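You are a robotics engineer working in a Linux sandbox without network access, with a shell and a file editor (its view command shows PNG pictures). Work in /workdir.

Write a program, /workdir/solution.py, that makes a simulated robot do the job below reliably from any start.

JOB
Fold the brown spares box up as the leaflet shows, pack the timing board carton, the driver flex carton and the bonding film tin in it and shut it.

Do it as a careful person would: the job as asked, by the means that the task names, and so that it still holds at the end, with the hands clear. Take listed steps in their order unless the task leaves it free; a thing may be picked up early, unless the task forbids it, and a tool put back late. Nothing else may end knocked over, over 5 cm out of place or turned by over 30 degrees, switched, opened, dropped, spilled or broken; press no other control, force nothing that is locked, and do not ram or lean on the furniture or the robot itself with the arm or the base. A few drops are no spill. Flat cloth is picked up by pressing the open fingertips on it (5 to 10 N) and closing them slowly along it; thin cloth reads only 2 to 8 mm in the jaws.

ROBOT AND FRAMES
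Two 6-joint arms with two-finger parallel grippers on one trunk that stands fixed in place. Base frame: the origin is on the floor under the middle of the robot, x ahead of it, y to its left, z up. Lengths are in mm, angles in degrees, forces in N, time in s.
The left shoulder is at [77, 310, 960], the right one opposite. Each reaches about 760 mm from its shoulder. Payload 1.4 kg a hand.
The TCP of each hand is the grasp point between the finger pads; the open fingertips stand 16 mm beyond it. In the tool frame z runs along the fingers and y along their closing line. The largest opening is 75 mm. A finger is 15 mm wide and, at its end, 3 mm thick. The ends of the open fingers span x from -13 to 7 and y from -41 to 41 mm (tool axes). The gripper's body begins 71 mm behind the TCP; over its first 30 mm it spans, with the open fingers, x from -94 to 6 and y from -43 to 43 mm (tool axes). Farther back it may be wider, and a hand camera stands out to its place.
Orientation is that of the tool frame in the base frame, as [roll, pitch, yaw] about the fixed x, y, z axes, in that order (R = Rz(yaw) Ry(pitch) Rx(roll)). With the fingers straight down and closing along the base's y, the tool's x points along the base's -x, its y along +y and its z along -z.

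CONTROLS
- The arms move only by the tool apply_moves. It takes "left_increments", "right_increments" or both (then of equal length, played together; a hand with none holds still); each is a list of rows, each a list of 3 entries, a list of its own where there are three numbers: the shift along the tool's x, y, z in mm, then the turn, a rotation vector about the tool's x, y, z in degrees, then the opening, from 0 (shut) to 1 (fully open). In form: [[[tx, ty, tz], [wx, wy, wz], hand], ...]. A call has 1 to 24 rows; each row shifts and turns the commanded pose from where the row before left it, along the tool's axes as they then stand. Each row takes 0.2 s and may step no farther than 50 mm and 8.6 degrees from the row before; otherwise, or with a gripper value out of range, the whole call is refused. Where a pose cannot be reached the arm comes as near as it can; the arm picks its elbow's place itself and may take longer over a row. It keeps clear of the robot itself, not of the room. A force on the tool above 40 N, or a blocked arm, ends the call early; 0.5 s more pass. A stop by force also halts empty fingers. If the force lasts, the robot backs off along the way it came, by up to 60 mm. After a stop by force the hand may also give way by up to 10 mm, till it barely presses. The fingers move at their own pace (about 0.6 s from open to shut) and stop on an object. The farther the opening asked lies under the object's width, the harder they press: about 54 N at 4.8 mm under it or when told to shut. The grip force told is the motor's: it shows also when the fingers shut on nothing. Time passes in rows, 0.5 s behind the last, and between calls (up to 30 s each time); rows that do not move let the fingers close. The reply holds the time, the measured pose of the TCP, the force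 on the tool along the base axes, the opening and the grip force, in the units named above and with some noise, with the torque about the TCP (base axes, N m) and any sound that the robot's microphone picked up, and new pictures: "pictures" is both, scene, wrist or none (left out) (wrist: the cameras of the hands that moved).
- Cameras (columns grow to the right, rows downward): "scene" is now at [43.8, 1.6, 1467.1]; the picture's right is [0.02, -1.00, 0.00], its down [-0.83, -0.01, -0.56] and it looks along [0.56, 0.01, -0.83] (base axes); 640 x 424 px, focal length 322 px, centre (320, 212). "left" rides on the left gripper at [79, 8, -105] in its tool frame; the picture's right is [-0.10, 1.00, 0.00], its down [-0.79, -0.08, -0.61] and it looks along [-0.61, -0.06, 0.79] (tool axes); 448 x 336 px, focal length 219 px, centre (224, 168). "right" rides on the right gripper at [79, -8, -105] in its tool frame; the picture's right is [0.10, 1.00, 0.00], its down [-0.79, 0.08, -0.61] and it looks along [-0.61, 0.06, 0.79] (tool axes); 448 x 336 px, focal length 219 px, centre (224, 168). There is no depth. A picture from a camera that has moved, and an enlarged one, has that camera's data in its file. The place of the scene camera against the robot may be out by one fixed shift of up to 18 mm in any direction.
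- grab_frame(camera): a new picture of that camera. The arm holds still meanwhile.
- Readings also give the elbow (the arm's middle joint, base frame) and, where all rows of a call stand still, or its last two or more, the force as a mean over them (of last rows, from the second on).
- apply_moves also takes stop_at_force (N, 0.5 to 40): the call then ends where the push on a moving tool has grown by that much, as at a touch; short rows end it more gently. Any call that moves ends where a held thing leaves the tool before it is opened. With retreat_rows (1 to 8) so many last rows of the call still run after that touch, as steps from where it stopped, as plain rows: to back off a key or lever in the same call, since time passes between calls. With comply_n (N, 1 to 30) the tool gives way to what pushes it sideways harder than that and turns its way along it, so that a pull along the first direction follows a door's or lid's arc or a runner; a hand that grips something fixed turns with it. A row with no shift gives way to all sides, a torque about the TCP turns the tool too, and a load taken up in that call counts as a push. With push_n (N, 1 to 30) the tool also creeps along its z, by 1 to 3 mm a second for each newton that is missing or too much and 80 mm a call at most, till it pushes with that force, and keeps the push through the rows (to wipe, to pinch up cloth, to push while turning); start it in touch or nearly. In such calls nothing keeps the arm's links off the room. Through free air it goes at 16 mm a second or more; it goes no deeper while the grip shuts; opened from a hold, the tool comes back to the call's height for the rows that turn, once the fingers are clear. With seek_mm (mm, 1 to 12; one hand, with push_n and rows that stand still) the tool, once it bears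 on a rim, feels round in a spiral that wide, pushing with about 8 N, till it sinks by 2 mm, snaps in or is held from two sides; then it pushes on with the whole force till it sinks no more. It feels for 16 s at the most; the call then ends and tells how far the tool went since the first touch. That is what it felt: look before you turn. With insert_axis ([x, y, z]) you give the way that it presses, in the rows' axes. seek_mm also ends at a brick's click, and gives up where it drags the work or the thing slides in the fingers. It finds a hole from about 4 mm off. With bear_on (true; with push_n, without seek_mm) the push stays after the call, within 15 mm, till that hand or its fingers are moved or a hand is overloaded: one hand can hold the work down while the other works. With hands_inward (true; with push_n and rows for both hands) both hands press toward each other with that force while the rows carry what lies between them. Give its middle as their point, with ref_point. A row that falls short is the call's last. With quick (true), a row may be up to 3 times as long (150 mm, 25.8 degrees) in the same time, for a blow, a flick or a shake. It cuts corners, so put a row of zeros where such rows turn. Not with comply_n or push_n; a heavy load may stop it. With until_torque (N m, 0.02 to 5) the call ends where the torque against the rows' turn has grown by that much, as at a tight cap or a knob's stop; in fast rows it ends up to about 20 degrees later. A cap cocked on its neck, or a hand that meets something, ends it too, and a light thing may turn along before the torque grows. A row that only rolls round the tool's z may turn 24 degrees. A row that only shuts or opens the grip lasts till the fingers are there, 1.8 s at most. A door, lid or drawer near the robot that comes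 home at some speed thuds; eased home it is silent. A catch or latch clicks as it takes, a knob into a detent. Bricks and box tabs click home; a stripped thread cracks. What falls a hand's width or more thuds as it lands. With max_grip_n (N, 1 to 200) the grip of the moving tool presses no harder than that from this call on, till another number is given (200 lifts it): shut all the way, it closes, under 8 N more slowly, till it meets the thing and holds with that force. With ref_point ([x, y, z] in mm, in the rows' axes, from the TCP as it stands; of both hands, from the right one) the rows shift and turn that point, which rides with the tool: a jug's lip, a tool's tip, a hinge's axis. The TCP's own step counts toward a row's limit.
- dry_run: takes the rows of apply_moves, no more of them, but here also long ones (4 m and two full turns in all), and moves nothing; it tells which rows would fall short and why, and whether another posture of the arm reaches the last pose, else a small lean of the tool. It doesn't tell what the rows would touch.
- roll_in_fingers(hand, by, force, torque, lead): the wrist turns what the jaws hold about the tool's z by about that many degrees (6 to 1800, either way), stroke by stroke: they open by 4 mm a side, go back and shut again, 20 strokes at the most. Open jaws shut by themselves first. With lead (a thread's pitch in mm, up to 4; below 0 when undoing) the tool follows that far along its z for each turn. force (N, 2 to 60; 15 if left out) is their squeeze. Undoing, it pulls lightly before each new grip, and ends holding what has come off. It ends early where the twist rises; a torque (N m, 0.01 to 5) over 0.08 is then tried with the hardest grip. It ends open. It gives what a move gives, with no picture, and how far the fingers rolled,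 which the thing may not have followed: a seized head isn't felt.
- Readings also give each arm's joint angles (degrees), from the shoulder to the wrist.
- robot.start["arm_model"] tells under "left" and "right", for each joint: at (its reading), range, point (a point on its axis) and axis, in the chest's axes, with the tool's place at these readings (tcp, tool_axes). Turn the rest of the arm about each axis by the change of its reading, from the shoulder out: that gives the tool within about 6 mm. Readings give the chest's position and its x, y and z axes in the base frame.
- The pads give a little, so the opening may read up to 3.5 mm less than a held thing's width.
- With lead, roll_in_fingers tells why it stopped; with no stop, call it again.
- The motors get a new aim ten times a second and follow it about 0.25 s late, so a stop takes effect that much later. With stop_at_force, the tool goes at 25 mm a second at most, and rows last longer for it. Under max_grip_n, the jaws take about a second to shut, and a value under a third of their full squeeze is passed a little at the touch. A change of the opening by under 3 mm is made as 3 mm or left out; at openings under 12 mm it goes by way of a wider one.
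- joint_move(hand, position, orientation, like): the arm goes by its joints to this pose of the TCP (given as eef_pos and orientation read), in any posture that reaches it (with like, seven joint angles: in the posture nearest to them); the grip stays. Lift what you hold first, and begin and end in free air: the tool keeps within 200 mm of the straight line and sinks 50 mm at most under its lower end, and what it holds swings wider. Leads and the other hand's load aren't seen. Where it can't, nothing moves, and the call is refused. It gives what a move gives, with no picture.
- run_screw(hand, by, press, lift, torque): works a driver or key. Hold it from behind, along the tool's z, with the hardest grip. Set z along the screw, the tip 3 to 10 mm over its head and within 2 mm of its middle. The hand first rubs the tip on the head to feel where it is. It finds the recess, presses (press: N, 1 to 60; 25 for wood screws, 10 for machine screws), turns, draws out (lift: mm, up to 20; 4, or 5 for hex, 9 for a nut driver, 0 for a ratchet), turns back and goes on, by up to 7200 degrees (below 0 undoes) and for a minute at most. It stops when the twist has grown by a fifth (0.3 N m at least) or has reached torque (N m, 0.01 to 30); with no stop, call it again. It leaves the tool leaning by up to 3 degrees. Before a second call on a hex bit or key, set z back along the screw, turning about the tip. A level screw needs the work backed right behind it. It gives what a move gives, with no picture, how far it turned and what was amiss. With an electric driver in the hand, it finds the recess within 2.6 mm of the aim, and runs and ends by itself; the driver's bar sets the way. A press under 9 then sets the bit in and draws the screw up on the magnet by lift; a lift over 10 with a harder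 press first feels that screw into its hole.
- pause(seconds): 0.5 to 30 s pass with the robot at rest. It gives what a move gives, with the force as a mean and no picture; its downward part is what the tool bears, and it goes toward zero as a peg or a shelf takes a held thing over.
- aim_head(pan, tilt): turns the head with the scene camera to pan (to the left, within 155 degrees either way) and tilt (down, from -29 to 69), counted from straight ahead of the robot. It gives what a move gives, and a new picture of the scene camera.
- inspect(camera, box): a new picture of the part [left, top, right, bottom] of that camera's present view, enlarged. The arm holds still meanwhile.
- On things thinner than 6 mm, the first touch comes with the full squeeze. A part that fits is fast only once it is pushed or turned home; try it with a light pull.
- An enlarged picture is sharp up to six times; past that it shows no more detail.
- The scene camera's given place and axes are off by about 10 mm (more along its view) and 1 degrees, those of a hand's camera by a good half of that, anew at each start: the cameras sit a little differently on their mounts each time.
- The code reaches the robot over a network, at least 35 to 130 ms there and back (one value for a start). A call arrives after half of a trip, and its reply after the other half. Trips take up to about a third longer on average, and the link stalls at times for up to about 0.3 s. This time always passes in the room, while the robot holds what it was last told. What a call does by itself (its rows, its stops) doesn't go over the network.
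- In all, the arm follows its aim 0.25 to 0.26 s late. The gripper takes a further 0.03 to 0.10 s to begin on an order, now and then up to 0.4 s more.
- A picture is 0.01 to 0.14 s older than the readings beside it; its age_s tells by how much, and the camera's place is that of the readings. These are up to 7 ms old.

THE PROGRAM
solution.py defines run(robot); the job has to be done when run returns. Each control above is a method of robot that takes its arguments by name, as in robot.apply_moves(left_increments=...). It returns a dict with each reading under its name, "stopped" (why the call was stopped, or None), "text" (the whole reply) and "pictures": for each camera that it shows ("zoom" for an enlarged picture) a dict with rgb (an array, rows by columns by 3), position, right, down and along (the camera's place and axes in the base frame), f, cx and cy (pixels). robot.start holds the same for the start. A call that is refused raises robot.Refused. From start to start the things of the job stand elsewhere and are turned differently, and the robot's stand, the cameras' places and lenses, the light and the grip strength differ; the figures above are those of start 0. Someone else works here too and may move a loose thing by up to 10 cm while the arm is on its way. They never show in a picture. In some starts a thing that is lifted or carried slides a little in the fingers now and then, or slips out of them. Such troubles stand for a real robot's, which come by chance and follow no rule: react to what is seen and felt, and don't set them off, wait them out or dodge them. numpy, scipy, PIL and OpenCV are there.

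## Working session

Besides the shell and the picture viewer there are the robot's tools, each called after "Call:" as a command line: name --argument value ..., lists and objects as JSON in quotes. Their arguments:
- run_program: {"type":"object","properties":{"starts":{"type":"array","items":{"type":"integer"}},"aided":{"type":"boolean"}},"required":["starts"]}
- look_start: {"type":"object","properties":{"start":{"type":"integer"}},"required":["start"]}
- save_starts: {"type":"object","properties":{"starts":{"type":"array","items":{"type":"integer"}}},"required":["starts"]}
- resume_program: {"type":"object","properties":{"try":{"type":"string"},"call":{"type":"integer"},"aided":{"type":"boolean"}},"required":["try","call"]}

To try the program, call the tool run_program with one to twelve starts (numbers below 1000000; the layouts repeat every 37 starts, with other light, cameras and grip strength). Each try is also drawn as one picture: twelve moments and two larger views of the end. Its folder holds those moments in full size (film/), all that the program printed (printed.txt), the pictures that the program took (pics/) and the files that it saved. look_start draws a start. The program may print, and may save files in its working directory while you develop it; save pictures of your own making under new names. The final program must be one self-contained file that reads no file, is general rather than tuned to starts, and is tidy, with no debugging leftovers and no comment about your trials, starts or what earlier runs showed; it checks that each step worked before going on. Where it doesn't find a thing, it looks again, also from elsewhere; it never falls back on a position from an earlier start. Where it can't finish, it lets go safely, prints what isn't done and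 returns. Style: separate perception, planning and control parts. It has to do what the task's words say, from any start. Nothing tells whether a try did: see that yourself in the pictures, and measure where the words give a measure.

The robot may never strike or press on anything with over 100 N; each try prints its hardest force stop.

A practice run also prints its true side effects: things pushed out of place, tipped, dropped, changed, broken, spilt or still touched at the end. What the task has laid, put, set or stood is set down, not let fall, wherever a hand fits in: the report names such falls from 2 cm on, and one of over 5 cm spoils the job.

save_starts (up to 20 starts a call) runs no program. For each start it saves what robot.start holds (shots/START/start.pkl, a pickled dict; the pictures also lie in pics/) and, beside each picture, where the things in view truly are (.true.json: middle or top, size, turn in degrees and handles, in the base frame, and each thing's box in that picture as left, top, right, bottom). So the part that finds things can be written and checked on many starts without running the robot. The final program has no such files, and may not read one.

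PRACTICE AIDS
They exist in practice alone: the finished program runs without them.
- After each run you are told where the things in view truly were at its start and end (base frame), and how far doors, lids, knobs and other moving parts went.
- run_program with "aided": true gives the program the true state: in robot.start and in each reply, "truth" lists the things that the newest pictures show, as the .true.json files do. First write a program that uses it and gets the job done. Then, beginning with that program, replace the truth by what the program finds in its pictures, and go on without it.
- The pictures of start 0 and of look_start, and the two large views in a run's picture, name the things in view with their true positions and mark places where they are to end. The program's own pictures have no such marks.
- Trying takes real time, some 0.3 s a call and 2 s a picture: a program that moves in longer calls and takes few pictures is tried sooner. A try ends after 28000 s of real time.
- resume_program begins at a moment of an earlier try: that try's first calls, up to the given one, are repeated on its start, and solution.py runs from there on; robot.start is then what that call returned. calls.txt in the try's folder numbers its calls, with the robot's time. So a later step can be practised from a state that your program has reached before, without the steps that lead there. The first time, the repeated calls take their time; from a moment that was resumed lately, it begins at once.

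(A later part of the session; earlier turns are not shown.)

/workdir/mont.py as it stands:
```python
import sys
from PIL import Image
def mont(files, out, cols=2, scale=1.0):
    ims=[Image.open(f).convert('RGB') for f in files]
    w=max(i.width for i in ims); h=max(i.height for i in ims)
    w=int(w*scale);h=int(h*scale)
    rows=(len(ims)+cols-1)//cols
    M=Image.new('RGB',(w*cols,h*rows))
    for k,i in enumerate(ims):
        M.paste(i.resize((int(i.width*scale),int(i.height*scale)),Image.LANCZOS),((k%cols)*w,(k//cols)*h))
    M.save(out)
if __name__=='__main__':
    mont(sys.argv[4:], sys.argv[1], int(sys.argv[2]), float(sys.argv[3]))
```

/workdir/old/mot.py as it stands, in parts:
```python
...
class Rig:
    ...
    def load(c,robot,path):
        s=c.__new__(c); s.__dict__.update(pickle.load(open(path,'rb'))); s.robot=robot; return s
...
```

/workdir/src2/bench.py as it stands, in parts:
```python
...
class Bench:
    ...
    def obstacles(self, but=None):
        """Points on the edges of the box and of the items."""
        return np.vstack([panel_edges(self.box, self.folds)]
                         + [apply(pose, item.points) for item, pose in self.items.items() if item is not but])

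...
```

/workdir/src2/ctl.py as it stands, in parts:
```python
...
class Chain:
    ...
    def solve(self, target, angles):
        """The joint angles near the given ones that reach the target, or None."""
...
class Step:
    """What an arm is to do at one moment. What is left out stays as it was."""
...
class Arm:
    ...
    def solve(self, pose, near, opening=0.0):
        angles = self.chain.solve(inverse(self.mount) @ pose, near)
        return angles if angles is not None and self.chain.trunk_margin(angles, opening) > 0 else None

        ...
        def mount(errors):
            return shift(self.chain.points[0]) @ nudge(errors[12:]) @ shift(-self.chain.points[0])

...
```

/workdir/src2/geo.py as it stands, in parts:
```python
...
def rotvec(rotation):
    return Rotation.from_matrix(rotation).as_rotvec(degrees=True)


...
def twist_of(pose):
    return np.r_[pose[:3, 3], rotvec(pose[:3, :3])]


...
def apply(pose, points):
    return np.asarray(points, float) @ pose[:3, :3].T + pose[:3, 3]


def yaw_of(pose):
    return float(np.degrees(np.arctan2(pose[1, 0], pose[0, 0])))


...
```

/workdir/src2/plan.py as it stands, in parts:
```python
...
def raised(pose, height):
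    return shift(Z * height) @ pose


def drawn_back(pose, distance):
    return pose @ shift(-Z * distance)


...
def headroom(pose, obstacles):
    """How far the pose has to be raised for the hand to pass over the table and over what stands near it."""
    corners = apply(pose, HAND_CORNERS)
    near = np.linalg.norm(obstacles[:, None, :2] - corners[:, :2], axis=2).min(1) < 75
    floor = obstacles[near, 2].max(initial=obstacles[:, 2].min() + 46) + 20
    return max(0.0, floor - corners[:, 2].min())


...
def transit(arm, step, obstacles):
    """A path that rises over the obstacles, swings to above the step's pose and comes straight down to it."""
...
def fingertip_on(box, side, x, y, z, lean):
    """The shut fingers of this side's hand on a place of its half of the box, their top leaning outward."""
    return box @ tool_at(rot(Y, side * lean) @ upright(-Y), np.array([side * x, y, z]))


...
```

```bash
cd /workdir && cat > dev2/t8.py <<'E'
import sys; sys.path.insert(0,'/workdir/src2'); sys.dont_write_bytecode=True
from job import *
import pickle,traceback
np.set_printoptions(precision=1,suppress=True,linewidth=200)
H,n,T=pickle.load(open('../runs/070_start7/s7.pkl','rb')); H.bench.items={ITEMS[i]:p for i,p in H.bench.items.items()}
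a=H.arms[LEFT]; print(a.chain.low,a.chain.high,a.offsets)
hold=fingertip_on(H.bench.box,LEFT,72,150,CARD,30); p=drawn_back(hold,65)
print(a.solve(hold,a.chain.zero),a.solve(p,a.chain.zero),[a.solve(raised(p,h),a.chain.zero) for h in(10,20,40)],headroom(p,H.bench.obstacles()))
try: transit(a,Step(p,0),H.bench.obstacles())
except Trouble: traceback.print_exc()
E
cd dev2; python3 t8.py; cd ../runs; for s in 7 0 15 18; do echo == $s; grep -E "CAL .* (9|1.) |STEP (2|4|10|11) " 070_start$s/log.txt | cut -c1-150; grep LOOK 070_start$s/log.txt | awk '{printf "%s:%s ", substr($3,1,6),$5}'; echo; done
```

```text
[-148.  -88.    2.  -88.    2. -118.] [173. 118. 175.  88. 178. 118.] [-0.3 -1.1 -0.9 -3.3 -0.4 -1.4]
None None [None, None, None] 28.07841227903691
== 7
  CAL left 11 0.69 [-0.3 -1.1 -0.9 -3.3 -0.4 -1.4] [-25.5 -20.2   3.2]
  CAL right 12 0.47 [-0.2 -0.1  0.4 -1.7  0.2 -5.2] [-12.9 -11.7   3.5]
STEP 2 calibrate the right  call 75 t=106 (457,12,97) 
STEP 4 draw the blank into  call 154 t=239 (362,9,-92) 
find_b:0.87 calibr:0.87 attemp:0.86 calibr:0.87 make_w:0.87 make_w:0.87 draw_i:0.99 draw_i:0.93 draw_i:0.95 draw_i:0.99 draw_i:1.00 fold_s:0.99 fold_s:0.72 set_si:0.97 attemp:0.96 attemp:0.96 attemp:0.96 
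== 0
  CAL left 11 0.40 [-0.3 -0.5  0.1 -2.2 -0.3 -0.1] [-1.2 -3.7 14.6]
  CAL right 12 0.47 [-0.  -0.5 -0.3  2.9 -0.9  4.3] [19.5 -7.1 13. ]
STEP 2 calibrate the right  call 61 t=87 (442,23,-69) 
STEP 4 draw the blank into  call 103 t=150 (382,-4,-88) 
STEP 10 roll the front wall call 293 t=526 (439,-16,-51) Ls=91 Lfe=90 Lbe=86 Rfe=90 front=89 top=88 inner=91 Rs=89 Rbe=87
STEP 11 fold the back wall a call 351 t=668 (435,-28,-55) Ls=91 Lfe=90 Lbe=87 Rfe=90 back=29 Lw=90 front=89 top=87 inner=92 Rs=89 Rbe=89 Rw=90 flap=51
find_b:0.99 calibr:1.00 calibr:1.00 make_w:1.00 attemp:1.00 draw_i:0.99 fold_s:1.00 fold_s:0.83 set_si:0.84 carry::0.82 fold_e:0.90 fold_e:0.97 carry::0.98 fold_f:0.77 carry::0.69 raise_:0.63 carry::0.95 fold_l:0.79 pack:5:0.83 pack:5:0.82 pack:5:0.83 carry::0.65 tuck_f:0.61 tuck_f:0.29 attemp:0.75 shut_b:0.45 shut_b:0.53 attemp:0.61 attemp:0.68 
== 15
  CAL left 1 0.05 [ 0.3 -1.8 -1.3 -3.   1.  -3.2] [-34.   14.1 -10.7]
  CAL left 12 0.70 [-0.7 -0.1 -0.6 -4.4  1.5 -4.7] [-36.8  -1.    3.7]
  CAL right 10 0.54 [ 1.3 -0.9 -0.9  3.4  1.5 -2. ] [ 5.5  7.6 -4. ]
STEP 2 calibrate the right  call 75 t=105 (364,15,-115) 
STEP 4 draw the blank into  call 133 t=193 (358,-3,-94) 
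find_b:0.98 attemp:0.98 calibr:0.98 calibr:0.98 make_w:0.98 make_w:0.98 draw_i:1.00 draw_i:1.00 fold_s:0.99 fold_s:0.73 set_si:0.94 attemp:0.94 attemp:0.94 attemp:0.93 
== 18
  CAL left 3 0.39 [ 0.2 -1.1  0.8  1.  -0.2  2.2] [22.8 -5.6  0.4]
  CAL left 12 0.42 [ 0.4 -0.9  1.   0.7 -0.3  2.4] [22.2 -3.9 -1.3]
  CAL right 12 0.46 [-0.8 -1.2 -0.1  2.4 -0.8  1. ] [17.8 -5.  -3.1]
STEP 2 calibrate the right  call 63 t=87 (490,150,-57) 
STEP 4 draw the blank into  call 129 t=197 (382,9,-90) 
STEP 10 roll the front wall call 310 t=572 (439,-3,-50) Lfe=90 inner=91 Rfe=90 top=88 front=89 Ls=91 Rs=89 Lbe=87 Rbe=86
STEP 11 fold the back wall a call 364 t=716 (429,-15,-55) Lfe=90 inner=92 Rfe=90 top=88 front=89 Ls=91 Rs=89 Lbe=90 back=30 Rbe=87 Lw=90 Rw=89 flap=51
find_b:1.00 calibr:1.00 calibr:1.00 make_w:1.00 make_w:1.00 draw_i:0.99 draw_i:0.98 draw_i:0.97 fold_s:0.92 fold_s:0.73 set_si:0.86 carry::0.81 fold_e:0.90 fold_e:0.91 carry::0.97 fold_f:0.95 carry::0.76 raise_:0.82 carry::0.95 fold_l:0.94 pack:5:0.96 pack:5:0.95 pack:5:0.97 carry::0.94 tuck_f:0.84 tuck_f:0.73 shut_b:0.90 Traceback (most recent call last):
  File "/workdir/dev2/t8.py", line 9, in <module>
    try: transit(a,Step(p,0),H.bench.obstacles())
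         ~~~~~~~^^^^^^^^^^^^^^^^^^^^^^^^^^^^^^^^^
  File "/workdir/src2/plan.py", line 62, in transit
    first, last = (posture_above(arm, pose, headroom(pose, obstacles), arm.goal.angles) for pose in (arm.aim, step.pose))
    ^^^^^^^^^^^
  File "/workdir/src2/plan.py", line 62, in <genexpr>
    first, last = (posture_above(arm, pose, headroom(pose, obstacles), arm.goal.angles) for pose in (arm.aim, step.pose))
                   ~~~~~~~~~~~~~^^^^^^^^^^^^^^^^^^^^^^^^^^^^^^^^^^^^^^^^^^^^^^^^^^^^^^^
  File "/workdir/src2/plan.py", line 57, in posture_above
    raise Trouble(f'the {arm.hand} hand cannot reach {pose[:3, 3].round()}')
geo.Trouble: the left hand cannot reach [534. 100. 813.]
```

```bash
cd /workdir && cat > dev2/t8.py <<'E'
import sys; sys.path.insert(0,'/workdir/src2'); sys.dont_write_bytecode=True
from job import *
import pickle,traceback
np.set_printoptions(precision=1,suppress=True,linewidth=200)
for s in (7,15,18):
  H,n,T=pickle.load(open(f'../runs/070_start{s}/s7.pkl','rb')); H.bench.items={ITEMS[i]:p for i,p in H.bench.items.items()}
  a=H.arms[LEFT]; print(s,H.bench.box[:3,3],yaw_of(H.bench.box),T['brown spares box']['centre'],[(apply(b.mount,b.chain.points[0]),rotvec(b.mount[:3,:3]),twist_of(b.lens)) for b in H.arms.values()])
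  for y,lean in ((150,30),(130,30),(150,20)):
    hold=fingertip_on(H.bench.box,LEFT,72,y,CARD,lean); p=drawn_back(hold,65)
    print(y,lean,a.solve(hold,a.chain.zero),a.solve(p,a.chain.zero))
E
cd dev2; python3 t8.py; cd ../runs; grep -E "calibrate|CAL" 070_start7/log.txt | cut -c1-150 | sed -n '12,26p'; sed -n '/STEP 14/,$p' 070_start0/log.txt | cut -c1-190 | sed -n '18,34p'; cd ..;  python3 mont.py tmp/a.png 3 0.62 $(ls runs/070_start0/fit_*.jpg | tail -7 | head -6)
```

```text
7 [379.5  -6.9 740.3] -92.16133649627373 [370.0, -5.0, 742.0] [(array([ 53.7, 295.8, 918.9]), array([0.9, 0.2, 0.1]), array([-4.3,  0. ,  8.3, -0.6,  0.3,  0.5])), (array([  66.3, -295.8,  919.3]), array([ 0. , -0.8, -0.1]), array([-2. , -4.4,  5.4,  0.1, -0.1, -0.3]))]
150 30 None None
130 30 [16.3 72.4 45.5 53.7 60.2 16.2] [12.7 66.2 45.  62.5 59.8 12.1]
150 20 None None
15 [367.6  -5.9 744.1] -93.24489472448263 [364.0, -15.0, 741.0] [(array([ 38.9, 295.7, 922.9]), array([-0.1, -0.6,  0.3]), array([-0.4, -4.5, -4.6, -0.5, -0.2,  0.1])), (array([  81.1, -295.7,  915.3]), array([-0.1, -0.1,  0.6]), array([ 2.7,  9.3, -3.4,  0.3,  0.6,  0.2]))]
150 30 None None
130 30 [16.5 77.  38.3 57.9 60.8 14.9] [13.1 71.1 37.3 66.8 60.4 10.9]
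150 20 None None
18 [381.3 -12.5 745.3] -90.71032704672635 [390.0, -7.0, 742.0] [(array([ 62.2, 300.6, 920. ]), array([ 0. , -0.9, -0.2]), array([-0.8,  5.8,  2. ,  0.1, -0.1, -0.2])), (array([  57.8, -300.6,  918.2]), array([-0.7, -0.2, -0.3]), array([-1.2,  2.5,  5.1, -0.2, -0.1,  0. ]))]
150 30 [16.3 78.4 35.2 58.3 61.  18.1] [12.9 71.8 35.6 66.5 60.5 14.2]
130 30 [16.9 70.1 52.1 49.4 61.1 18.8] [13.4 63.3 52.3 58.  60.6 14.8]
150 20 None None
26 calibrate:123 t=35 (457,12,97) |l [-7 -2 99] miss[0 -1 -3] F[1 -1 0] w74.9
28 calibrate:123 t=38 (457,12,97) |l [34 78 89] miss[8 8 -9] F[-1 1 1] w74.9
30 calibrate:123 t=40 (457,12,97) |l [88 76 101] miss[-1 -1 3] F[1 1 0] w74.9
32 calibrate:129 t=45 (457,12,97) |l [464 137 207] miss[-1 0 3] F[-0 -2 1] w74.9
  LOOK 34 calibrate:129 share 0.87 [ -8.7 -18.4] -0.4
  CAL left 11 0.69 [-0.3 -1.1 -0.9 -3.3 -0.4 -1.4] [-25.5 -20.2   3.2]
STEP 1 calibrate the left a call 34 t=45 (457,12,97) 
35 calibrate:123 t=52 (457,12,97) |r [-63 22 96] miss[0 2 -1] F[0 -2 -1] w74.9
  CAL right 1 0.03 [ 0.3 -0.9  0.1 -1.5  0.7 -4.5] [-11.5 -13.   -5.3]
37 calibrate:123 t=55 (457,12,97) |r [-34 48 83] miss[-1 1 -0] F[0 -1 1] w74.9
39 calibrate:123 t=57 (457,12,97) |r [-84 -11 85] miss[-1 0 -2] F[-1 2 0] w74.9
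  CAL right 3 0.25 [ 0.3 -1.9 -1.1  0.8 -0.2 -4.5] [ -8.9 -15.3 -13.2]
41 calibrate:123 t=60 (457,12,97) |r [-75 -11 90] miss[-0 1 -3] F[1 -2 0] w74.9
43 calibrate:123 t=63 (457,12,97) |r [-123 47 95] miss[-0 2 -1] F[1 -3 0] w74.9
49 calibrate:123 t=75 (457,12,97) |r [-121 46 94] miss[1 1 -2] F[-0 -3 1] w74.9
436 swing_lid_over:620 t=799 (423,-63,-2) |r [-2 -103 54] miss[-2 1 -1] F[2 -0 -1] w24.8
437 tuck_flap:626 t=801 lid=60 (422,-69,-2) |l [-5 21 70] miss[-5 -0 -3] F[1 -1 -2] w61.0 |r [-1 -109 119] miss[-1 -0 -1] F[-1 -0 1] w21.9
  LOOK 439 tuck_flap:628 share 0.61 [-2.9  2.9] 0.2 lid 60/60 flap 50/51
440 tuck_flap:632 t=803 (422,-69,-2) |r [-1 -71 120] miss[-1 0 -1] F[-1 -1 0] w21.9
441 tuck_flap:636 t=807 back=86 lid=85 flap=114 (423,-65,-2) |l [-5 43 45] miss[-5 -0 -6] F[2 -6 -4] w61.0 |r [-1 -49 47] miss[-1 3 -1] F[-1 7 -0] w21.4
442 tuck_flap:638 t=808 lid=88 (423,-65,-2) |l [-5 38 46] miss[-5 -1 -4] F[1 -6 -8] w58.9
  LOOK 444 tuck_flap:640 share 0.29 [-3.9 -1.1] 0.2 lid 81/88
445 back_off:103 t=810 flap=111 (423,-62,-3) |l [-5 45 45] miss[-5 6 -5] F[1 -4 -4] w72.7
446 back_off:104 t=812 lid=84 flap=91 (416,-32,-1) |l [-12 57 106] miss[1 -0 0] F[-1 1 -0] w72.9
447 back_off:103 t=813 (416,-32,-1) |r [-3 -46 43] miss[-3 6 -5] F[1 0 0] w35.9
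448 back_off:104 t=815 (416,-32,-1) |r [-3 -80 99] miss[-3 1 -2] F[0 0 0] w35.9
449 attempt:691 t=819 (416,-32,-1) |l [-174 503 205] miss[1 2 1] F[-1 0 0] w72.9 |r [-148 -379 203] miss[-1 -0 -1] F[-1 1 -1] w35.9
  LOOK 451 attempt:691 share 0.75 [-3.9  3.8] 0.3 back 86/86 lid 84/84 flap 73/91
452 shut_box:588 t=825 (416,-32,-1) |r [-3 -55 80] miss[-3 2 -2] F[-1 -1 -1] w15.9
454 press_lid:656 t=827 lid=92 flap=88 (416,-31,-1) |r [-4 -54 48] miss[-4 3 1] F[-1 0 -14] w15.9
455 press_lid:660 t=829 (416,-31,-1) |r [-1 -88 98] miss[-1 1 -2] F[0 0 0] w15.9
456 shut_box:591 t=833 (416,-31,-1) |r [-150 -413 204] miss[-3 1 0] F[-1 0 -0] w15.9
```

View /workdir/tmp/a.png

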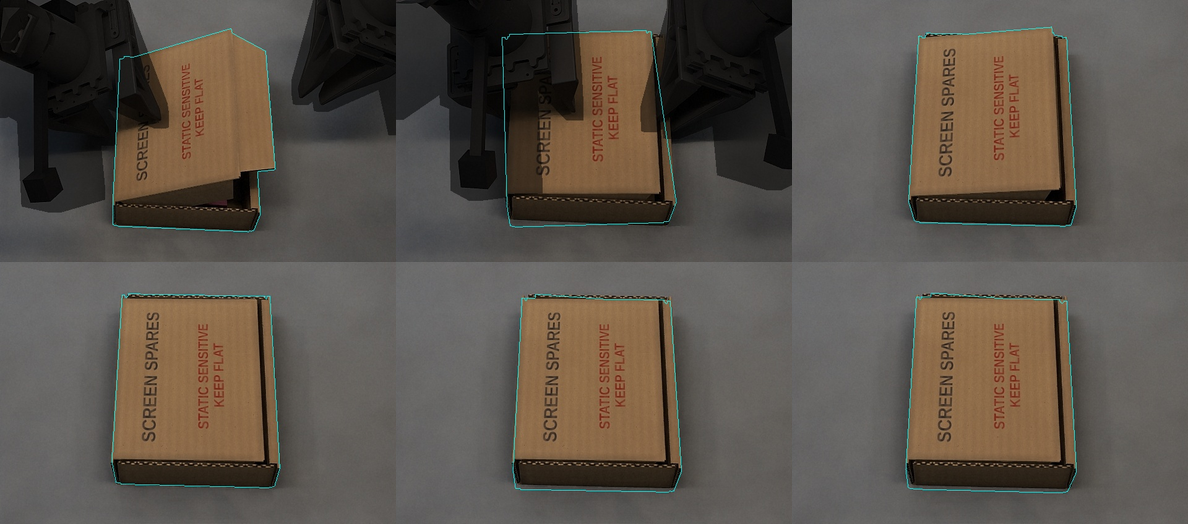

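```bash
cd /workdir; ls; wc -l src2/*.py; cat use.sh; cat solution.py
```

```text
dev
dev2
mont.py
old
pics
runs
shots
solution.py
src
src2
start0
tmp
use.sh
    95 src2/bench.py
   152 src2/blank.py
   388 src2/ctl.py
   113 src2/geo.py
   707 src2/job.py
   421 src2/plan.py
   249 src2/see.py
  2125 total
#!/bin/bash
# use.sh 'python statements with robot in scope'
cat > /workdir/solution.py <<EOT
import sys
sys.path.insert(0,'/workdir/dev2'); sys.dont_write_bytecode=True
import h
from h import *
def run(robot):
    $1
EOT
import sys
sys.path.insert(0,'/workdir/dev2'); sys.dont_write_bytecode=True
import h
from h import *
def run(robot):
    whole(robot)
```

```bash
cd /workdir; cat src2/job.py
```

```text
from plan import *

# =============================================================================
# The job: moves that all its steps share
# =============================================================================

FRONT_WALL = 8.7    # its thickness once it is rolled


class Hands:
    def __init__(self, robot):
        self.rig = Rig(robot)
        self.arms = self.rig.arms
        self.bench = Bench(self.rig)
        self.holder = None      # the side whose hand holds a wall of the box
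        self.grip = None        # that hand's pose in the box's frame

    def go(self, steps):
        """Takes hands through free air to their steps, given by side."""
        obstacles = self.bench.obstacles()
        self.rig.play({side: transit(self.arms[side], step, obstacles) for side, step in steps.items()})
        for side in steps:
            if length(self.arms[side].miss) > 18:
                self.rig.synchronise(side)

    def approach(self, steps):
        """As go, towards the box while it lies loose."""
        self.go(steps)
        if self.bench.box_has_moved():
            raise Trouble('the box has been moved')

    def is_parked(self, side):
        return length((self.arms[side].aim - parking_pose(side, self.bench.table))[:3, 3]) < 40

    def park(self, *sides):
        steps = {side: Step(parking_pose(side, self.bench.table), point=TIP) for side in sides if not self.is_parked(side)}
        if steps:
            self.go(steps)

    def look(self, *free):
        """Clears the view, finds the box and measures these creases."""
        self.park(*SIDES)
        try:
            self.bench.find_box(*free)
        except Trouble:
            self.bench.find_box(*free, turn=180)

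    def press_on(self, side, pose, push):
        self.rig.move(side, Step(drawn_back(pose, 6), 0, point=TIP), stride=15)
        self.rig.move(side, Step(raised(pose, -3)), Step(pose, push=push), stride=4)

    def let_up(self, side, pose, distance=70):
        self.rig.move(side, Step(push=-8 * Z), Step(raised(pose, -2), push=NO_PUSH), Step(raised(pose, 4)),
                      Step(drawn_back(pose, distance)), stride=25)

    def take_wall(self, side, grip, thickness, force):
        pose = self.bench.box @ grip
        self.approach({side: Step(raised(pose, 57), thickness + 30, point=TIP)})
        self.rig.move(side, Step(raised(pose, 42), thickness + 20))
        self.rig.settle(side, within=2.5)
        self.rig.move(side, Step(pose), stride=15)
        self.rig.grip(side, force, thickness, 'the wall')
        self.holder, self.grip = side, grip

    def leave_wall(self):
        side, self.holder = self.holder, None
        pose = self.bench.box @ self.grip
        self.rig.move(side, Step(pose, push=NO_PUSH, point=TIP), Step(opening=self.arms[side].width + 18), Step(), Step(),
                      Step(raised(pose, 58)))

    def follow_holder(self):
        self.bench.box = box_under(self.arms[self.holder].pose, self.grip, self.bench.table)

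    def station(self, name):
        return station(name, self.bench.folds, self.bench.room, self.bench.table)

    def is_at(self, name, distance=8, turn=3):
        return np.all(np.less(apart(self.bench.box, self.station(name)), (distance, turn)))

    def carry(self, name, *free):
        """Slides the box by the wall that is held to a station, and sees how it then lies in the hand."""
        bench, side = self.bench, self.holder
        way = sliding_way(bench.box, self.station(name), bench.folds, bench.room)
        self.rig.move(side, *[Step(raised(box, 2) @ self.grip, push=NO_PUSH) for box in way], stride=14)
        self.rig.settle(side)
        self.follow_holder()
        bench.find_box(*free)
        distance, turn = apart(bench.box, box_under(self.arms[side].pose, self.grip, bench.table))
        if distance > 10 or turn > 4:
            self.holder = None
            raise Trouble('the box has slid in the fingers')
        self.grip = inverse(bench.box) @ box_under(self.arms[side].aim, self.grip, bench.table) @ self.grip

    def back_off(self):
        """Stops pushing, sets the box level, lets go and draws back."""
        for side in sorted(SIDES, key=lambda side: side == self.holder):
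            arm = self.arms[side]
            with suppress(Trouble):
                if side == self.holder:
                    self.follow_holder()
                    self.leave_wall()
                elif not self.is_parked(side):
                    self.rig.move(side, Step(push=NO_PUSH), Step(opening=min(arm.width + 14, FULL_OPENING)), Step(), Step())
                    self.rig.move(side, Step(drawn_back(arm.aim, 60)), stride=15)


# =============================================================================
# The job: getting ready
# =============================================================================

def find_blank(hands):
    hands.go({side: Step(parking_pose(side, hands.bench.table)) for side in SIDES})
    for side in SIDES:
        hands.rig.synchronise(side)
    hands.bench.find_blank()
    hands.look()


def calibrate(hands, side):
    """Learns an arm's errors from pictures of the flat blank that its hand takes in varied postures."""
    arm, box, sightings = hands.arms[side], hands.bench.box, []
    for pose in survey_poses(arm, side, box):
        hands.go({side: Step(pose, FULL_OPENING)})
        camera, covariance, fitting = locate_camera(hands.rig.hand_view(side), box)
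        if fitting > 90:
            sightings.append((arm.reading, arm.command, camera, covariance))
            if len(sightings) in (1, 3):
                arm.calibrate(sightings)
    hands.look()
    if len(sightings) < 7 or np.any(np.greater(apart(box, hands.bench.box), (2, 0.7))):
        raise Trouble('the blank was not seen often enough in one place')
    if arm.calibrate(sightings) > 1.5:
        raise Trouble('the pictures of the blank do not agree')


def draw_into_place(hands):
    """Slides the flat blank, stroke by stroke, to where its sides are folded."""
    bench = hands.bench
    for _ in range(9):
        if hands.is_at('sides', 10, 4):
            return
        make_way(hands)
        ways = [stroke_way(bench.box, hands.station('sides'), bench.room, share) for share in (1, 0.6, 0.3)]
        strokes = ((way, drag_stroke(hands.arms, way, bench.room)) for way in ways)
        way, stroke = next((each for each in strokes if each[1]), (None, None))
        if stroke is None:
            raise Trouble('the blank lies out of reach')
        drag(hands, stroke)
        bench.box = way[-1]
        hands.look()
    raise Trouble('the blank does not follow the fingers')


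def drag(hands, stroke):
    hands.approach({side: Step(raised(poses[0], 25), 0, point=TIP) for side, poses in stroke.items()})
    steps = {}
    for side, poses in stroke.items():
        steps[side] = [Step(raised(poses[0], 5)), Step(poses[0], push=-7 * Z)]
        for first, last in zip(poses, poses[1:]):
            way = last[:3, 3] - first[:3, 3]
            steps[side].append(Step(last, push=7 * (0.45 * way / max(length(way), 1.0) - Z)))
        steps[side] += [Step(push=-2 * Z), Step(raised(poses[-1], 20), push=NO_PUSH)]
    hands.rig.move_both(steps, stride=12)


# =============================================================================
# The job: folding the tray
# =============================================================================

def fold_side(hands, side):
    """Folds a side over while the other hand holds the base down."""
    rig, bench, name = hands.rig, hands.bench, ('side', side)
    if bench.folds[name] > 52:
        return
    jaws = Jaws(bench.box @ crease_frame(name), -side)
    outer, _, inner = jaws.fingers()
    hold = fingertip_on(bench.box, -side, 45, 0, CARD, 30)
    flat = bench.folds[name] < 15
    hands.approach({side: inner(-24, 20, -4, 75) if flat else outer(62, 12, -30, 60),
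                    -side: Step(shift(55 * Z - 70 * jaws.outward) @ hold, 0)})
    if flat:
        prise_side(hands, side, jaws)
    rig.move_both({side: [outer(55, 4, -30, 42)], -side: [Step(raised(hold, 12))]})
    hands.press_on(-side, hold, 3 * jaws.outward - 20 * Z)
    rig.move(side, outer(53, -1, -30, 42), outer(42, -1, -30, 42, (-6, 0)), stride=5)
    rig.move(side, outer(36, 8, -30, 42, (-6, 1)), outer(23, 20, -8, 42, (-6, 0)), stride=5)
    rig.move(side, outer(0, 25, 3, 42, (-5, 0)), outer(-22, 20, -3, 42, (-7, -3)), stride=8)
    rig.move(side, outer(12, 30, -5, 42), outer(30, 60, -10, 42), stride=10)
    hands.let_up(-side, hold)
    bench.folds[name] = 68
    hands.look(name)
    if bench.folds[name] <= 52:
        raise Trouble('the side has not stayed up')


def prise_side(hands, side, jaws):
    """Lifts a side's edge off the table: one finger presses the base, the other bites on the edge, the hand rocks."""
    rig = hands.rig
    outer, _, inner = jaws.fingers()
    rig.move(side, inner(-24, 9, -4, 75))
    rig.settle(side, within=2)
    rig.move(side, inner(-24, 0, -4, 75), inner(-24, CARD, -4, 75, (0, -14)), stride=4)
    rig.move(side, inner(-24, CARD, -4, 69, (0, -14), 55), max_grip_n=6)
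    width = hands.arms[side].width
    rig.move(side, inner(-24, CARD, -3, width, (-3, -21), width - 18), max_grip_n=14)
    rig.move(side, inner(-24, CARD, 24, width - 6, (-3, -21), width - 18), turn=6)
    rig.move(side, inner(-24, CARD, 22, 75, (0, -12)), inner(-24, CARD + 6, 10, 75), outer(57, 8, -30, 60), turn=6)


def set_sides(hands):
    """Bends both sides far over and holds them there, so that they spring back no farther than upright."""
    rig, bench = hands.rig, hands.bench
    names = [('side', side) for side in SIDES]
    jaws = {side: Jaws(bench.box @ crease_frame(('side', side)), -side) for side in SIDES}

    def step(side, x, z, push=(0, 0)):
        return jaws[side].step(0, x, z, -15, 0, push)

    def heights():
        return np.array([jaws[side].place(hands.arms[side].pose)[1] for side in SIDES])

    hands.approach({side: step(side, 42, 60) for side in SIDES})
    rig.move_both({side: [step(side, 38, 32)] for side in SIDES})
    rig.settle(*SIDES, within=2)
    rig.move_both({side: [step(side, 22, 32, (-1, 0)), step(side, 4, 33, (-4, 0)), step(side, -20, 27, (-7, -3))]
                   for side in SIDES}, stride=8)
    first, forces, end = heights(), np.full(2, 13.0), rig.clock + 18
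    while rig.clock < end:
        rig.move_both({side: [step(side, -22, 24, (-6, -force)), Step(), Step(), Step()] for side, force in zip(SIDES, forces)})
        sunk = first - heights()
        forces = np.clip(forces + 1.5 * (sunk < 3.5) - 4 * (sunk > 4.2), 4, 20)
    rig.move_both({side: [step(side, -18, 27, (-4, -2)), step(side, 14, 34), step(side, 26, 65)] for side in SIDES}, stride=10)
    bench.folds.update(with_walls(88, -13, -13))
    hands.look(*names)
    if min(bench.folds[name] for name in names) < 78:
        raise Trouble('the sides do not stand upright')


def fold_ears(hands, side):
    """Folds both ears of a side in, while the other hand holds the lid down."""
    bench = hands.bench
    if not hands.is_at('sides', 12, 4):
        make_way(hands)
        hands.take_wall(LEFT, side_wall_grip(LEFT), CARD, 25)
        hands.carry('sides')
        hands.leave_wall()
    hold = fingertip_on(bench.box, -side, 72, 150, CARD, 30)
    hands.approach({-side: Step(drawn_back(hold, 65), 0)})
    hands.press_on(-side, hold, -12 * Z)
    for ear in (('back ear', side), ('front ear', side)):
        if bench.folds[ear] < 80:
            fold_ear(hands, side, ear)
    hands.let_up(-side, hold)
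    hands.look()


def fold_ear(hands, side, ear):
    rig, box, folds = hands.rig, hands.bench.box, hands.bench.folds
    first, lean, most = ear_sweep(hands.arms[side], box, ear, folds[ear])
    at, reach = partial(ear_pinch, box, ear), partial(ear_reach, box, ear, folds[ear], first, lean)
    hands.go({side: reach(back=35)})
    rig.move(side, reach(), stride=10)
    rig.move(side, at(first, 24, lean=lean, radius=33), at(first, 12, lean=lean), stride=8, max_grip_n=25)
    rig.grip(side, 25, CARD, 'the ear')
    folds[ear] = max(first, 20)
    rig.move(side, *[at(angle, push=1, lean=np.interp(angle, (first, 110), (lean, 15)))
                     for angle in np.linspace(first, most, 22)[1:]], turn=7.5)
    folds[ear] = 60
    rig.check_grip(side, CARD, 'the ear')
    rig.wait(12)
    rig.move(side, *[at(angle) for angle in np.linspace(most, 87, 11)[1:]], turn=7.5)
    rig.move(side, at(87, 18), Step(), at(87, 18, back=45), stride=12)
    folds[ear] = TRAY[ear]


def fold_front(hands):
    """Raises the front wall, rolls its inner half over the ears and presses the tabs into their slots."""
    bench = hands.bench
    if bench.folds['front'] > 80:
        return
    make_way(hands)
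    hands.take_wall(LEFT, side_wall_grip(LEFT), CARD, 25)
    hands.carry('front')
    if bench.folds['top'] + bench.folds['inner'] < 65:
        raise_front(hands)
        roll_front(hands)
    else:
        catch_front(hands)
    bench.folds.update(front=50, top=45, inner=45)
    if latch_front(hands):
        bench.folds.update(front=90, top=90, inner=90)
        hands.look()
    else:
        raise Trouble('the tabs have not clicked home')


def front_jaws(hands):
    return Jaws(hands.bench.box @ crease_frame('front', 20), -1, -15)


def raise_front(hands):
    """The left hand lifts the box a little, so that the right fingers get under the front wall and push it upright."""
    rig, box, grip, jaws = hands.rig, hands.bench.box, hands.grip, front_jaws(hands)
    middle, out = jaws.fingers()[1], jaws.outward
    hands.go({RIGHT: middle(115, 40, -22, 0)})
    if hands.bench.folds['front'] < 20:
        lifted = box @ turn_about(279 * Y, X, -4.5) @ turn_about(-86.5 * X, Y, -6) @ raised(grip, -8)
        rig.move_both({LEFT: [Step(lifted)], RIGHT: [middle(111, 2, -22, 0)]}, stride=10)
        rig.settle(RIGHT, within=2)
        rig.move_both({LEFT: [Step(push=out), Step(push=5 * out)],
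                       RIGHT: [middle(87, 2, -22, 0, (-1, 0)), middle(86, 2, -22, 0, (-6, 0))]}, stride=8)
    rig.move_both({LEFT: [Step(box @ raised(grip, -6), push=5 * out - 4 * Z), Step(box @ raised(grip, -8), push=4 * out - 20 * Z)],
                   RIGHT: [middle(86, 5, -22, 0, (-6, 3)), middle(85, 10, -22, 0, (-6, 4))]}, stride=5)
    rig.move(RIGHT, middle(71, 36, -22, 0, (-5, 2)), stride=6)
    rig.move(RIGHT, middle(50, 64, -12, 0, (-3, 0)), middle(13, 78, -8, 0, (-3, 0)), stride=8)
    hands.follow_holder()


def roll_front(hands):
    """One finger pushes the wall's upper half over, till the open jaws straddle the wall."""
    rig, inner = hands.rig, front_jaws(hands).fingers()[2]
    rig.move(RIGHT, *[inner(10 - width / 5, 73, width / 20 - 8, width, (-3, 0)) for width in np.linspace(0, 54, 9)[1:]], stride=8)
    rig.move(RIGHT, inner(-8, 75, -3, 54, (-7, 0)), stride=8)
    for step in (inner(-20, 69, 0, 54, (-7, -5)), inner(-31, 55, -5, 54, (-5, -9)), inner(-33, 49, -15, 54, (-4, -9))):
        rig.move(RIGHT, step, stride=6)
< truncated lines 326-403 >
    if bench.folds['back'] < 25 or bench.folds['flap'] < 38 or min(bench.folds[wing] for wing in WINGS) < 72:
        raise Trouble('the lid has sprung back too far')


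def raise_back(hands):
    """Tips the box so that the lid comes off the table, pinches the lid and bends the back wall upright."""
    rig, bench, box, grip = hands.rig, hands.bench, hands.bench.box, hands.grip
    rest = max(bench.folds['back'], 0)
    tip = max(27 - rest, 0)
    rig.move(RIGHT, *[Step(tipped(box, part * tip) @ raised(grip, 1)) for part in (1 / 3, 2 / 3, 1)])
    hands.go({LEFT: lid_pinch(tipped(box, tip), rest, opening=60, back=80)})
    rig.move(LEFT, lid_pinch(tipped(box, tip), rest, opening=60), stride=15)
    rig.grip(LEFT, 40, CARD, 'the lid')
    way = [(tipped(box, min(tip, angle)), max(rest, slope), lift)
           for angle, slope, lift in ((27, 0, 0), (24, 5, 2), (21, 10, 4), (18, 15, 5), (12, 24, 5), (6, 33, 5), (0, 42, 5))]
    way += [(box, slope, 5 + max(0, slope - 75) / 30) for slope in np.linspace(48, 90, 8)]
    rig.move_both({RIGHT: [counter_hold(pose, grip, slope, lift) for pose, slope, lift in way],
                   LEFT: [lid_pinch(pose, slope, -max(0, slope - 78) / 2, push=lift) for pose, slope, lift in way]})
    rig.wait(5)
    rig.move(LEFT, *[lid_pinch(box, slope, push=(slope - 48) / 10) for slope in np.linspace(80, 48, 5)])
    rig.move_both({LEFT: [lid_pinch(box, 48, opening=30), Step(), lid_pinch(box, 48, opening=40, back=85)],
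                   RIGHT: [Step(box @ grip, push=-6 * Z, point=TIP), Step(), Step()]})
    bench.folds['back'] = 45
    bench.find_box('back')
    if bench.folds['back'] < 30:
        raise Trouble('the back wall has not stayed up')


def fold_wing(hands, side):
    rig, folds = hands.rig, hands.bench.folds
    at = partial(wing_pinch, hands.bench.box, side)
    rest, first = max(folds['back'], 42), max(folds['wing', side], 0)
    come_to_lid(hands, at(rest, first, 44, back=85))
    rig.move(LEFT, at(rest, first, 44), stride=15)
    rig.grip(LEFT, 25, CARD, 'the wing')
    rig.move(LEFT, *[at(50, angle) for angle in np.linspace(first, 160, 23)[1:]], turn=7.5)
    rig.check_grip(LEFT, CARD, 'the wing')
    rig.wait(10)
    rig.move(LEFT, *[at(50, angle) for angle in np.linspace(160, 90, 11)[1:-1]], at(rest, 90), turn=7.5)
    rig.move(LEFT, at(rest, 90, 18), Step(), at(rest, 90, 18, back=85), stride=18)
    folds['wing', side] = 90


def fold_flap(hands):
    """Lowers the lid while it bends the flap, to stay within the wrist's reach, and then raises it again."""
    rig, folds = hands.rig, hands.bench.folds
    at = partial(flap_pinch, hands.bench.box)
    rest, first = folds['back'], folds['flap']
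    come_to_lid(hands, at(rest, first, 50, back=45))
    rig.move(LEFT, at(rest, first, 50), stride=15)
    rig.grip(LEFT, 25, CARD, 'the flap')
    rig.move(LEFT, *[at(max(rest - angle / 2, 12), angle) for angle in np.linspace(first, 108, 16)[1:]], turn=7.5)
    rig.check_grip(LEFT, CARD, 'the flap')
    rig.move(LEFT, *[at(*pair) for pair in np.linspace((12, 108), (55, 44), 9)[1:]], at(46, 48), at(38, 52))
    rig.move(LEFT, at(38, 52, 20), Step(), at(38, 52, 20, back=40), stride=12)
    folds.update(back=37, flap=52)


def come_to_lid(hands, step):
    if hands.is_parked(LEFT):
        hands.go({LEFT: step})
    else:
        hands.rig.move(LEFT, step, stride=25, turn=7.5)


# =============================================================================
# The job: the items
# =============================================================================

def find_item(hands, item):
    """Finds an item with the scene camera, or else from above with a hand's camera."""
    bench = hands.bench
    if bench.find_item(item):
        return bench.items[item]
    for side in SIDES:
        for pose in lookout_poses(side, bench.table):
            hands.go({side: Step(pose, FULL_OPENING)})
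            view = hands.rig.hand_view(side)
            if any(bench.spot_item(view, item, bench.resting_place(place)) for place in item_candidates(view, item, bench.table)):
                hands.park(side)
                return bench.items[item]
        hands.park(side)
    raise Trouble(f'the {item.name} is nowhere to be seen')


def make_way(hands):
    """Sets aside each item that lies where the box has yet to go."""
    bench = hands.bench
    footprint = Footprint(bench.box, bench.folds, bench.room)
    for item in ITEMS:
        glimpse = item_candidates(hands.rig.head, item, bench.table)[0]
        if item not in bench.items or length(glimpse - bench.items[item][:3, 3]) > 20:
            find_item(hands, item)
    for item in sorted(ITEMS, key=lambda each: -abs(bench.items[each][1, 3])):
        for attempt in range(5):
            if footprint.distance(apply(bench.items[item], item.points)).min() > 22:
                break
            if attempt == 4:
                raise Trouble(f'the {item.name} is in the way')
            others = {other: pose for other, pose in bench.items.items() if other is not item}
            try:
                transfer(hands, item, free_places(item, bench.items[item], others, footprint, bench.room))
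            except Trouble as trouble:
                print(f'While setting the {item.name} aside: {trouble}.')
                hands.back_off()
            hands.look()
            find_item(hands, item)


def pack(hands, item):
    find_item(hands, item)
    if not hands.bench.is_packed(item):
        transfer(hands, item, item.berths(hands.bench.box))
        hands.look()
        find_item(hands, item)
    if not hands.bench.is_packed(item):
        raise Trouble(f'the {item.name} does not lie in its place')


def transfer(hands, item, targets):
    """Takes an item from where it was seen to one of the target poses."""
    bench = hands.bench
    grasp, target = choose_grasp(hands.arms, item, bench.items[item], targets, bench.box, bench.obstacles(but=item))
    place = pick(hands, grasp)
    try:
        set_down(hands, grasp, target)
    except Trouble:
        if hands.arms[grasp.side].width > grasp.width - 6:
            set_down(hands, grasp, place)
        raise


def pick(hands, grasp):
    """Looks at the item once more from just above it, and grips it. Returns its pose."""
    rig, bench, side, item = hands.rig, hands.bench, grasp.side, grasp.item
    place = bench.items[item]
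    hands.go({side: grasp.step(place, 50, FULL_OPENING)})
    if not bench.spot_item(rig.hand_view(side), item, place[:3, 3]):
        raise Trouble(f'the {item.name} is no longer there')
    seen = bench.items[item]
    turn = 0 if item.round else wrap(yaw_of(seen) - yaw_of(place), item.symmetry)
    if apart(place, seen)[0] > 15 or abs(turn) > 15:
        raise Trouble(f'the {item.name} has been moved')
    place = level(*seen[:3, 3], yaw_of(place) + turn)
    rig.move(side, grasp.step(place, 22, grasp.width + grasp.PLAY), Step(), stride=15)
    rig.settle(side)
    rig.move(side, grasp.step(place, 0, grasp.width + grasp.PLAY), stride=8)
    rig.settle(side, within=2)
    rig.grip(side, 18, grasp.width, f'the {item.name}')
    return place


def set_down(hands, grasp, target):
    """Carries the item that is held to the target and lets go of it once it rests there."""
    rig, bench, side, item = hands.rig, hands.bench, grasp.side, grasp.item
    arm = hands.arms[side]
    now = box_under(arm.aim, grasp.pose, bench.table)
    way = carrying_way(item, now, target, bench.box, bench.obstacles(but=item))
    rig.move(side, *[grasp.step(pose) for pose in way], stride=14)
    rig.check_grip(side, grasp.width, f'the {item.name}')
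    rig.move(side, grasp.step(target, 24), stride=12)
    rig.settle(side)
    rig.move(side, grasp.step(target, 4), grasp.step(target, -1, push=2), stride=7)
    if arm.miss[2] > 9:
        raise Trouble(f'the {item.name} has met something')
    rig.move(side, grasp.step(target, 0, grasp.width + grasp.PLAY - 2), Step(), Step())
    bench.items[item] = target
    rig.move(side, grasp.step(target, 58, grasp.width + grasp.PLAY - 2), stride=15)


# =============================================================================
# The job: shutting the box
# =============================================================================

def shut_box(hands):
    bench = hands.bench
    if bench.folds['back'] + bench.folds['lid'] < 160:
        hands.take_wall(RIGHT, front_wall_grip(0), FRONT_WALL, 60)
        hands.carry('shut', 'back', 'lid', 'flap')
        straddle = partial(lid_straddle, lid_jaws(hands)[0])
        swing_lid_over(hands, straddle)
        if not any(tuck_flap(hands, straddle) for _ in range(3)):
            raise Trouble('the flap does not go in')
    else:
        hands.approach({RIGHT: lid_jaws(hands)[1].step(0, -12, 82, -8, 16)})
    press_lid(hands)
    bench.folds.update(SHUT)
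    hands.look('lid')
    if bench.folds['lid'] < 88:
        raise Trouble('the lid is not down')


def lid_jaws(hands):
    """The left jaws across the back wall and the right ones across the front wall."""
    return Jaws(hands.bench.box @ crease_frame('back'), 1, 12), Jaws(hands.bench.box @ crease_frame('front'), -1)


def swing_lid_over(hands, straddle):
    """The left fingers push the back wall upright and the lid over, till the flap hangs above the front wall."""
    rig, folds = hands.rig, hands.bench.folds
    back, front = lid_jaws(hands)
    behind, stop = partial(lid_push, back), front.fingers()[0]
    slope, bend = folds['back'], max(folds['lid'], 0)
    rake, over = max(slope + bend - 22, 10), max(bend, 17)
    last_rake = max(20, over + 3)
    rig.move(LEFT, behind(slope, bend, 60, offset=(125, 130 - bend)), behind(slope, bend, rake + 10, offset=(125, 30)),
             behind(slope, bend, rake, offset=(90, 0)), stride=25, turn=7.5, max_grip_n=25)
    rig.move(LEFT, behind(slope, bend, rake, offset=11 * direction(slope + bend - 70)), stride=15)
    rig.move(LEFT, *[behind(angle, bend, each, 1.5) for angle, each in np.linspace((slope, rake), (90, last_rake), 7)],
             behind(90, (bend + over) / 2, last_rake, 4), behind(90, over, last_rake, 4), stride=12)
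    widths = np.linspace(0, straddle(over, 4, 0).opening, 9)[1:]
    rig.move(LEFT, *[behind(90, over, last_rake - 2, 4, opening=width) for width in widths], straddle(over, 4, 0))
    hands.holder = None
    rig.move(RIGHT, stop(1.4, 12, 0, 22, (-3, 0)), Step(), stop(1.4, 36, 0, 22, (-3, 0)), stop(1.4, 36, -55, 26, (-4, 0)), turn=7)
    rig.move_both({LEFT: [straddle(max(angle, over), 4, 0) for angle in (25, 35, 45, 50)],
                   RIGHT: [stop(1.4, 36, -55, 26, (-force, 0)) for force in (4, 3.5, 2.5, 2)]})
    rig.move(RIGHT, front.step(0, 35, 55, -55, 26))


def tuck_flap(hands, straddle):
    """The right hand bends the flap in and leads it inside the front wall while the lid comes down. Tells whether it is in."""
    rig, bench, ajar = hands.rig, hands.bench, 62
    rig.move_both({LEFT: [straddle(ajar, 3.5, 0)], RIGHT: [shoehorn(lid_jaws(hands)[1], (40, 120))]})
    bench.folds.update(back=90, lid=ajar)
    bench.find_box('lid', 'flap', turn=15)
    front, bend, rest = lid_jaws(hands)[1], bench.folds['lid'], min(bench.folds['flap'], 80)
    horn = partial(shoehorn, front)
    above = horn(flap_spot(bend, rest) + (6, 18))
    rig.move(RIGHT, above, stride=12)
    rig.settle(RIGHT, within=2)
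    way = [(ajar, 3.5, flap_spot(bend, angle) + (2, 0), push) for angle, push in np.linspace((rest, 0), (100, 4.5), 5)]
    way += [(70, 5, (-15, 62), 5), (74, 6, (-14, 50), 5), (76, 7, (-17, 48), 8)]
    rig.move_both({LEFT: [straddle(angle, on_lid, 0.55 * push) for angle, on_lid, _, push in way],
                   RIGHT: [horn(place, push) for *_, place, push in way]}, stride=6)
    rig.move(LEFT, straddle(81, 10, 4.5), Step(), stride=5)
    bench.folds.update(back=87, lid=81, flap=105)
    bench.find_box('lid', turn=15)
    x, z = lid_jaws(hands)[1].place(hands.arms[RIGHT].pose)
    if bench.folds['lid'] < 78 or x > -3 or z > 55:
        rig.move_both({LEFT: [straddle(ajar, 2, 3), straddle(ajar, 2, 0)],
                       RIGHT: [horn(flap_spot(ajar, 95), 4), horn((30, 105))]}, stride=8)
        return False
    rig.move_both({LEFT: [straddle(81, 5, 3), straddle(81, 3, 0), straddle(81, 2.5, 0)],
                   RIGHT: [horn((-15, 50), 4), horn((2, 78)), front.step(0, -12, 82, -8, 16)]}, stride=8)
    bench.folds.update(SHUT)
    return True


def press_lid(hands):
    """Presses the lid's front edge down flush with the top of the front wall."""
    back, front = lid_jaws(hands)
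    middle = front.fingers()[1]
    hands.rig.move(RIGHT, middle(-12, 47, -8, 16, (0, -3)), middle(-12, 47, -8, 16, (0, -9)), stride=8)
    if not hands.is_parked(LEFT):
        loose = lid_straddle(back, 88, 0, 0)
        hands.rig.move(LEFT, loose, Step(drawn_back(loose.pose, 60)))
    hands.rig.move(RIGHT, middle(-12, 50, -8, 16), middle(20, 100, -30, 16))


# =============================================================================
# The job as a whole
# =============================================================================

TRIES = 4


def job_steps():
    """Each step's name, what does it, and the creases that may stand at any angle if it goes wrong."""
    sides = [('side', side) for side in SIDES]
    steps = [('find the box', find_blank, None)]
    steps += [(f'calibrate the {HANDS[side]} arm', partial(calibrate, side=side), []) for side in SIDES]
    steps += [('find the free part of the table', lambda hands: hands.bench.take_bearings(), []),
              ('draw the blank into place', draw_into_place, [])]
    steps += [(f'fold the {HANDS[side]} side up', partial(fold_side, side=side), [('side', side)]) for side in SIDES]
    steps += [('set the sides upright', set_sides, sides)]
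    steps += [(f'fold the {HANDS[side]} ears in', partial(fold_ears, side=side), []) for side in (RIGHT, LEFT)]
    steps += [('roll the front wall', fold_front, ['front', 'inner']),
              ('fold the back wall and the lid', fold_lid, ['back', 'flap', *WINGS])]
    steps += [(f'pack the {item.name}', partial(pack, item=item), []) for item in ITEMS]
    return steps + [('shut the box', shut_box, ['back', 'lid', 'flap'])]


def attempt(hands, name, step, creases):
    """Tries a step, and after trouble looks and tries again. Tells whether it is done."""
    for earlier in range(TRIES):
        try:
            if earlier and creases is not None:
                hands.look(*creases)
            step(hands)
            return True
        except Trouble as trouble:
            print(f'While trying to {name}: {trouble}.')
            hands.back_off()
    return False


def run(robot):
    hands = Hands(robot)
    steps = job_steps()
    while steps and attempt(hands, *steps[0]):
        steps.pop(0)
    with suppress(Trouble):
        hands.park(*SIDES)
    print('Not done: ' + ', '.join(name for name, *_ in steps) + '.' if steps else 'The box is folded, packed and shut.')
```

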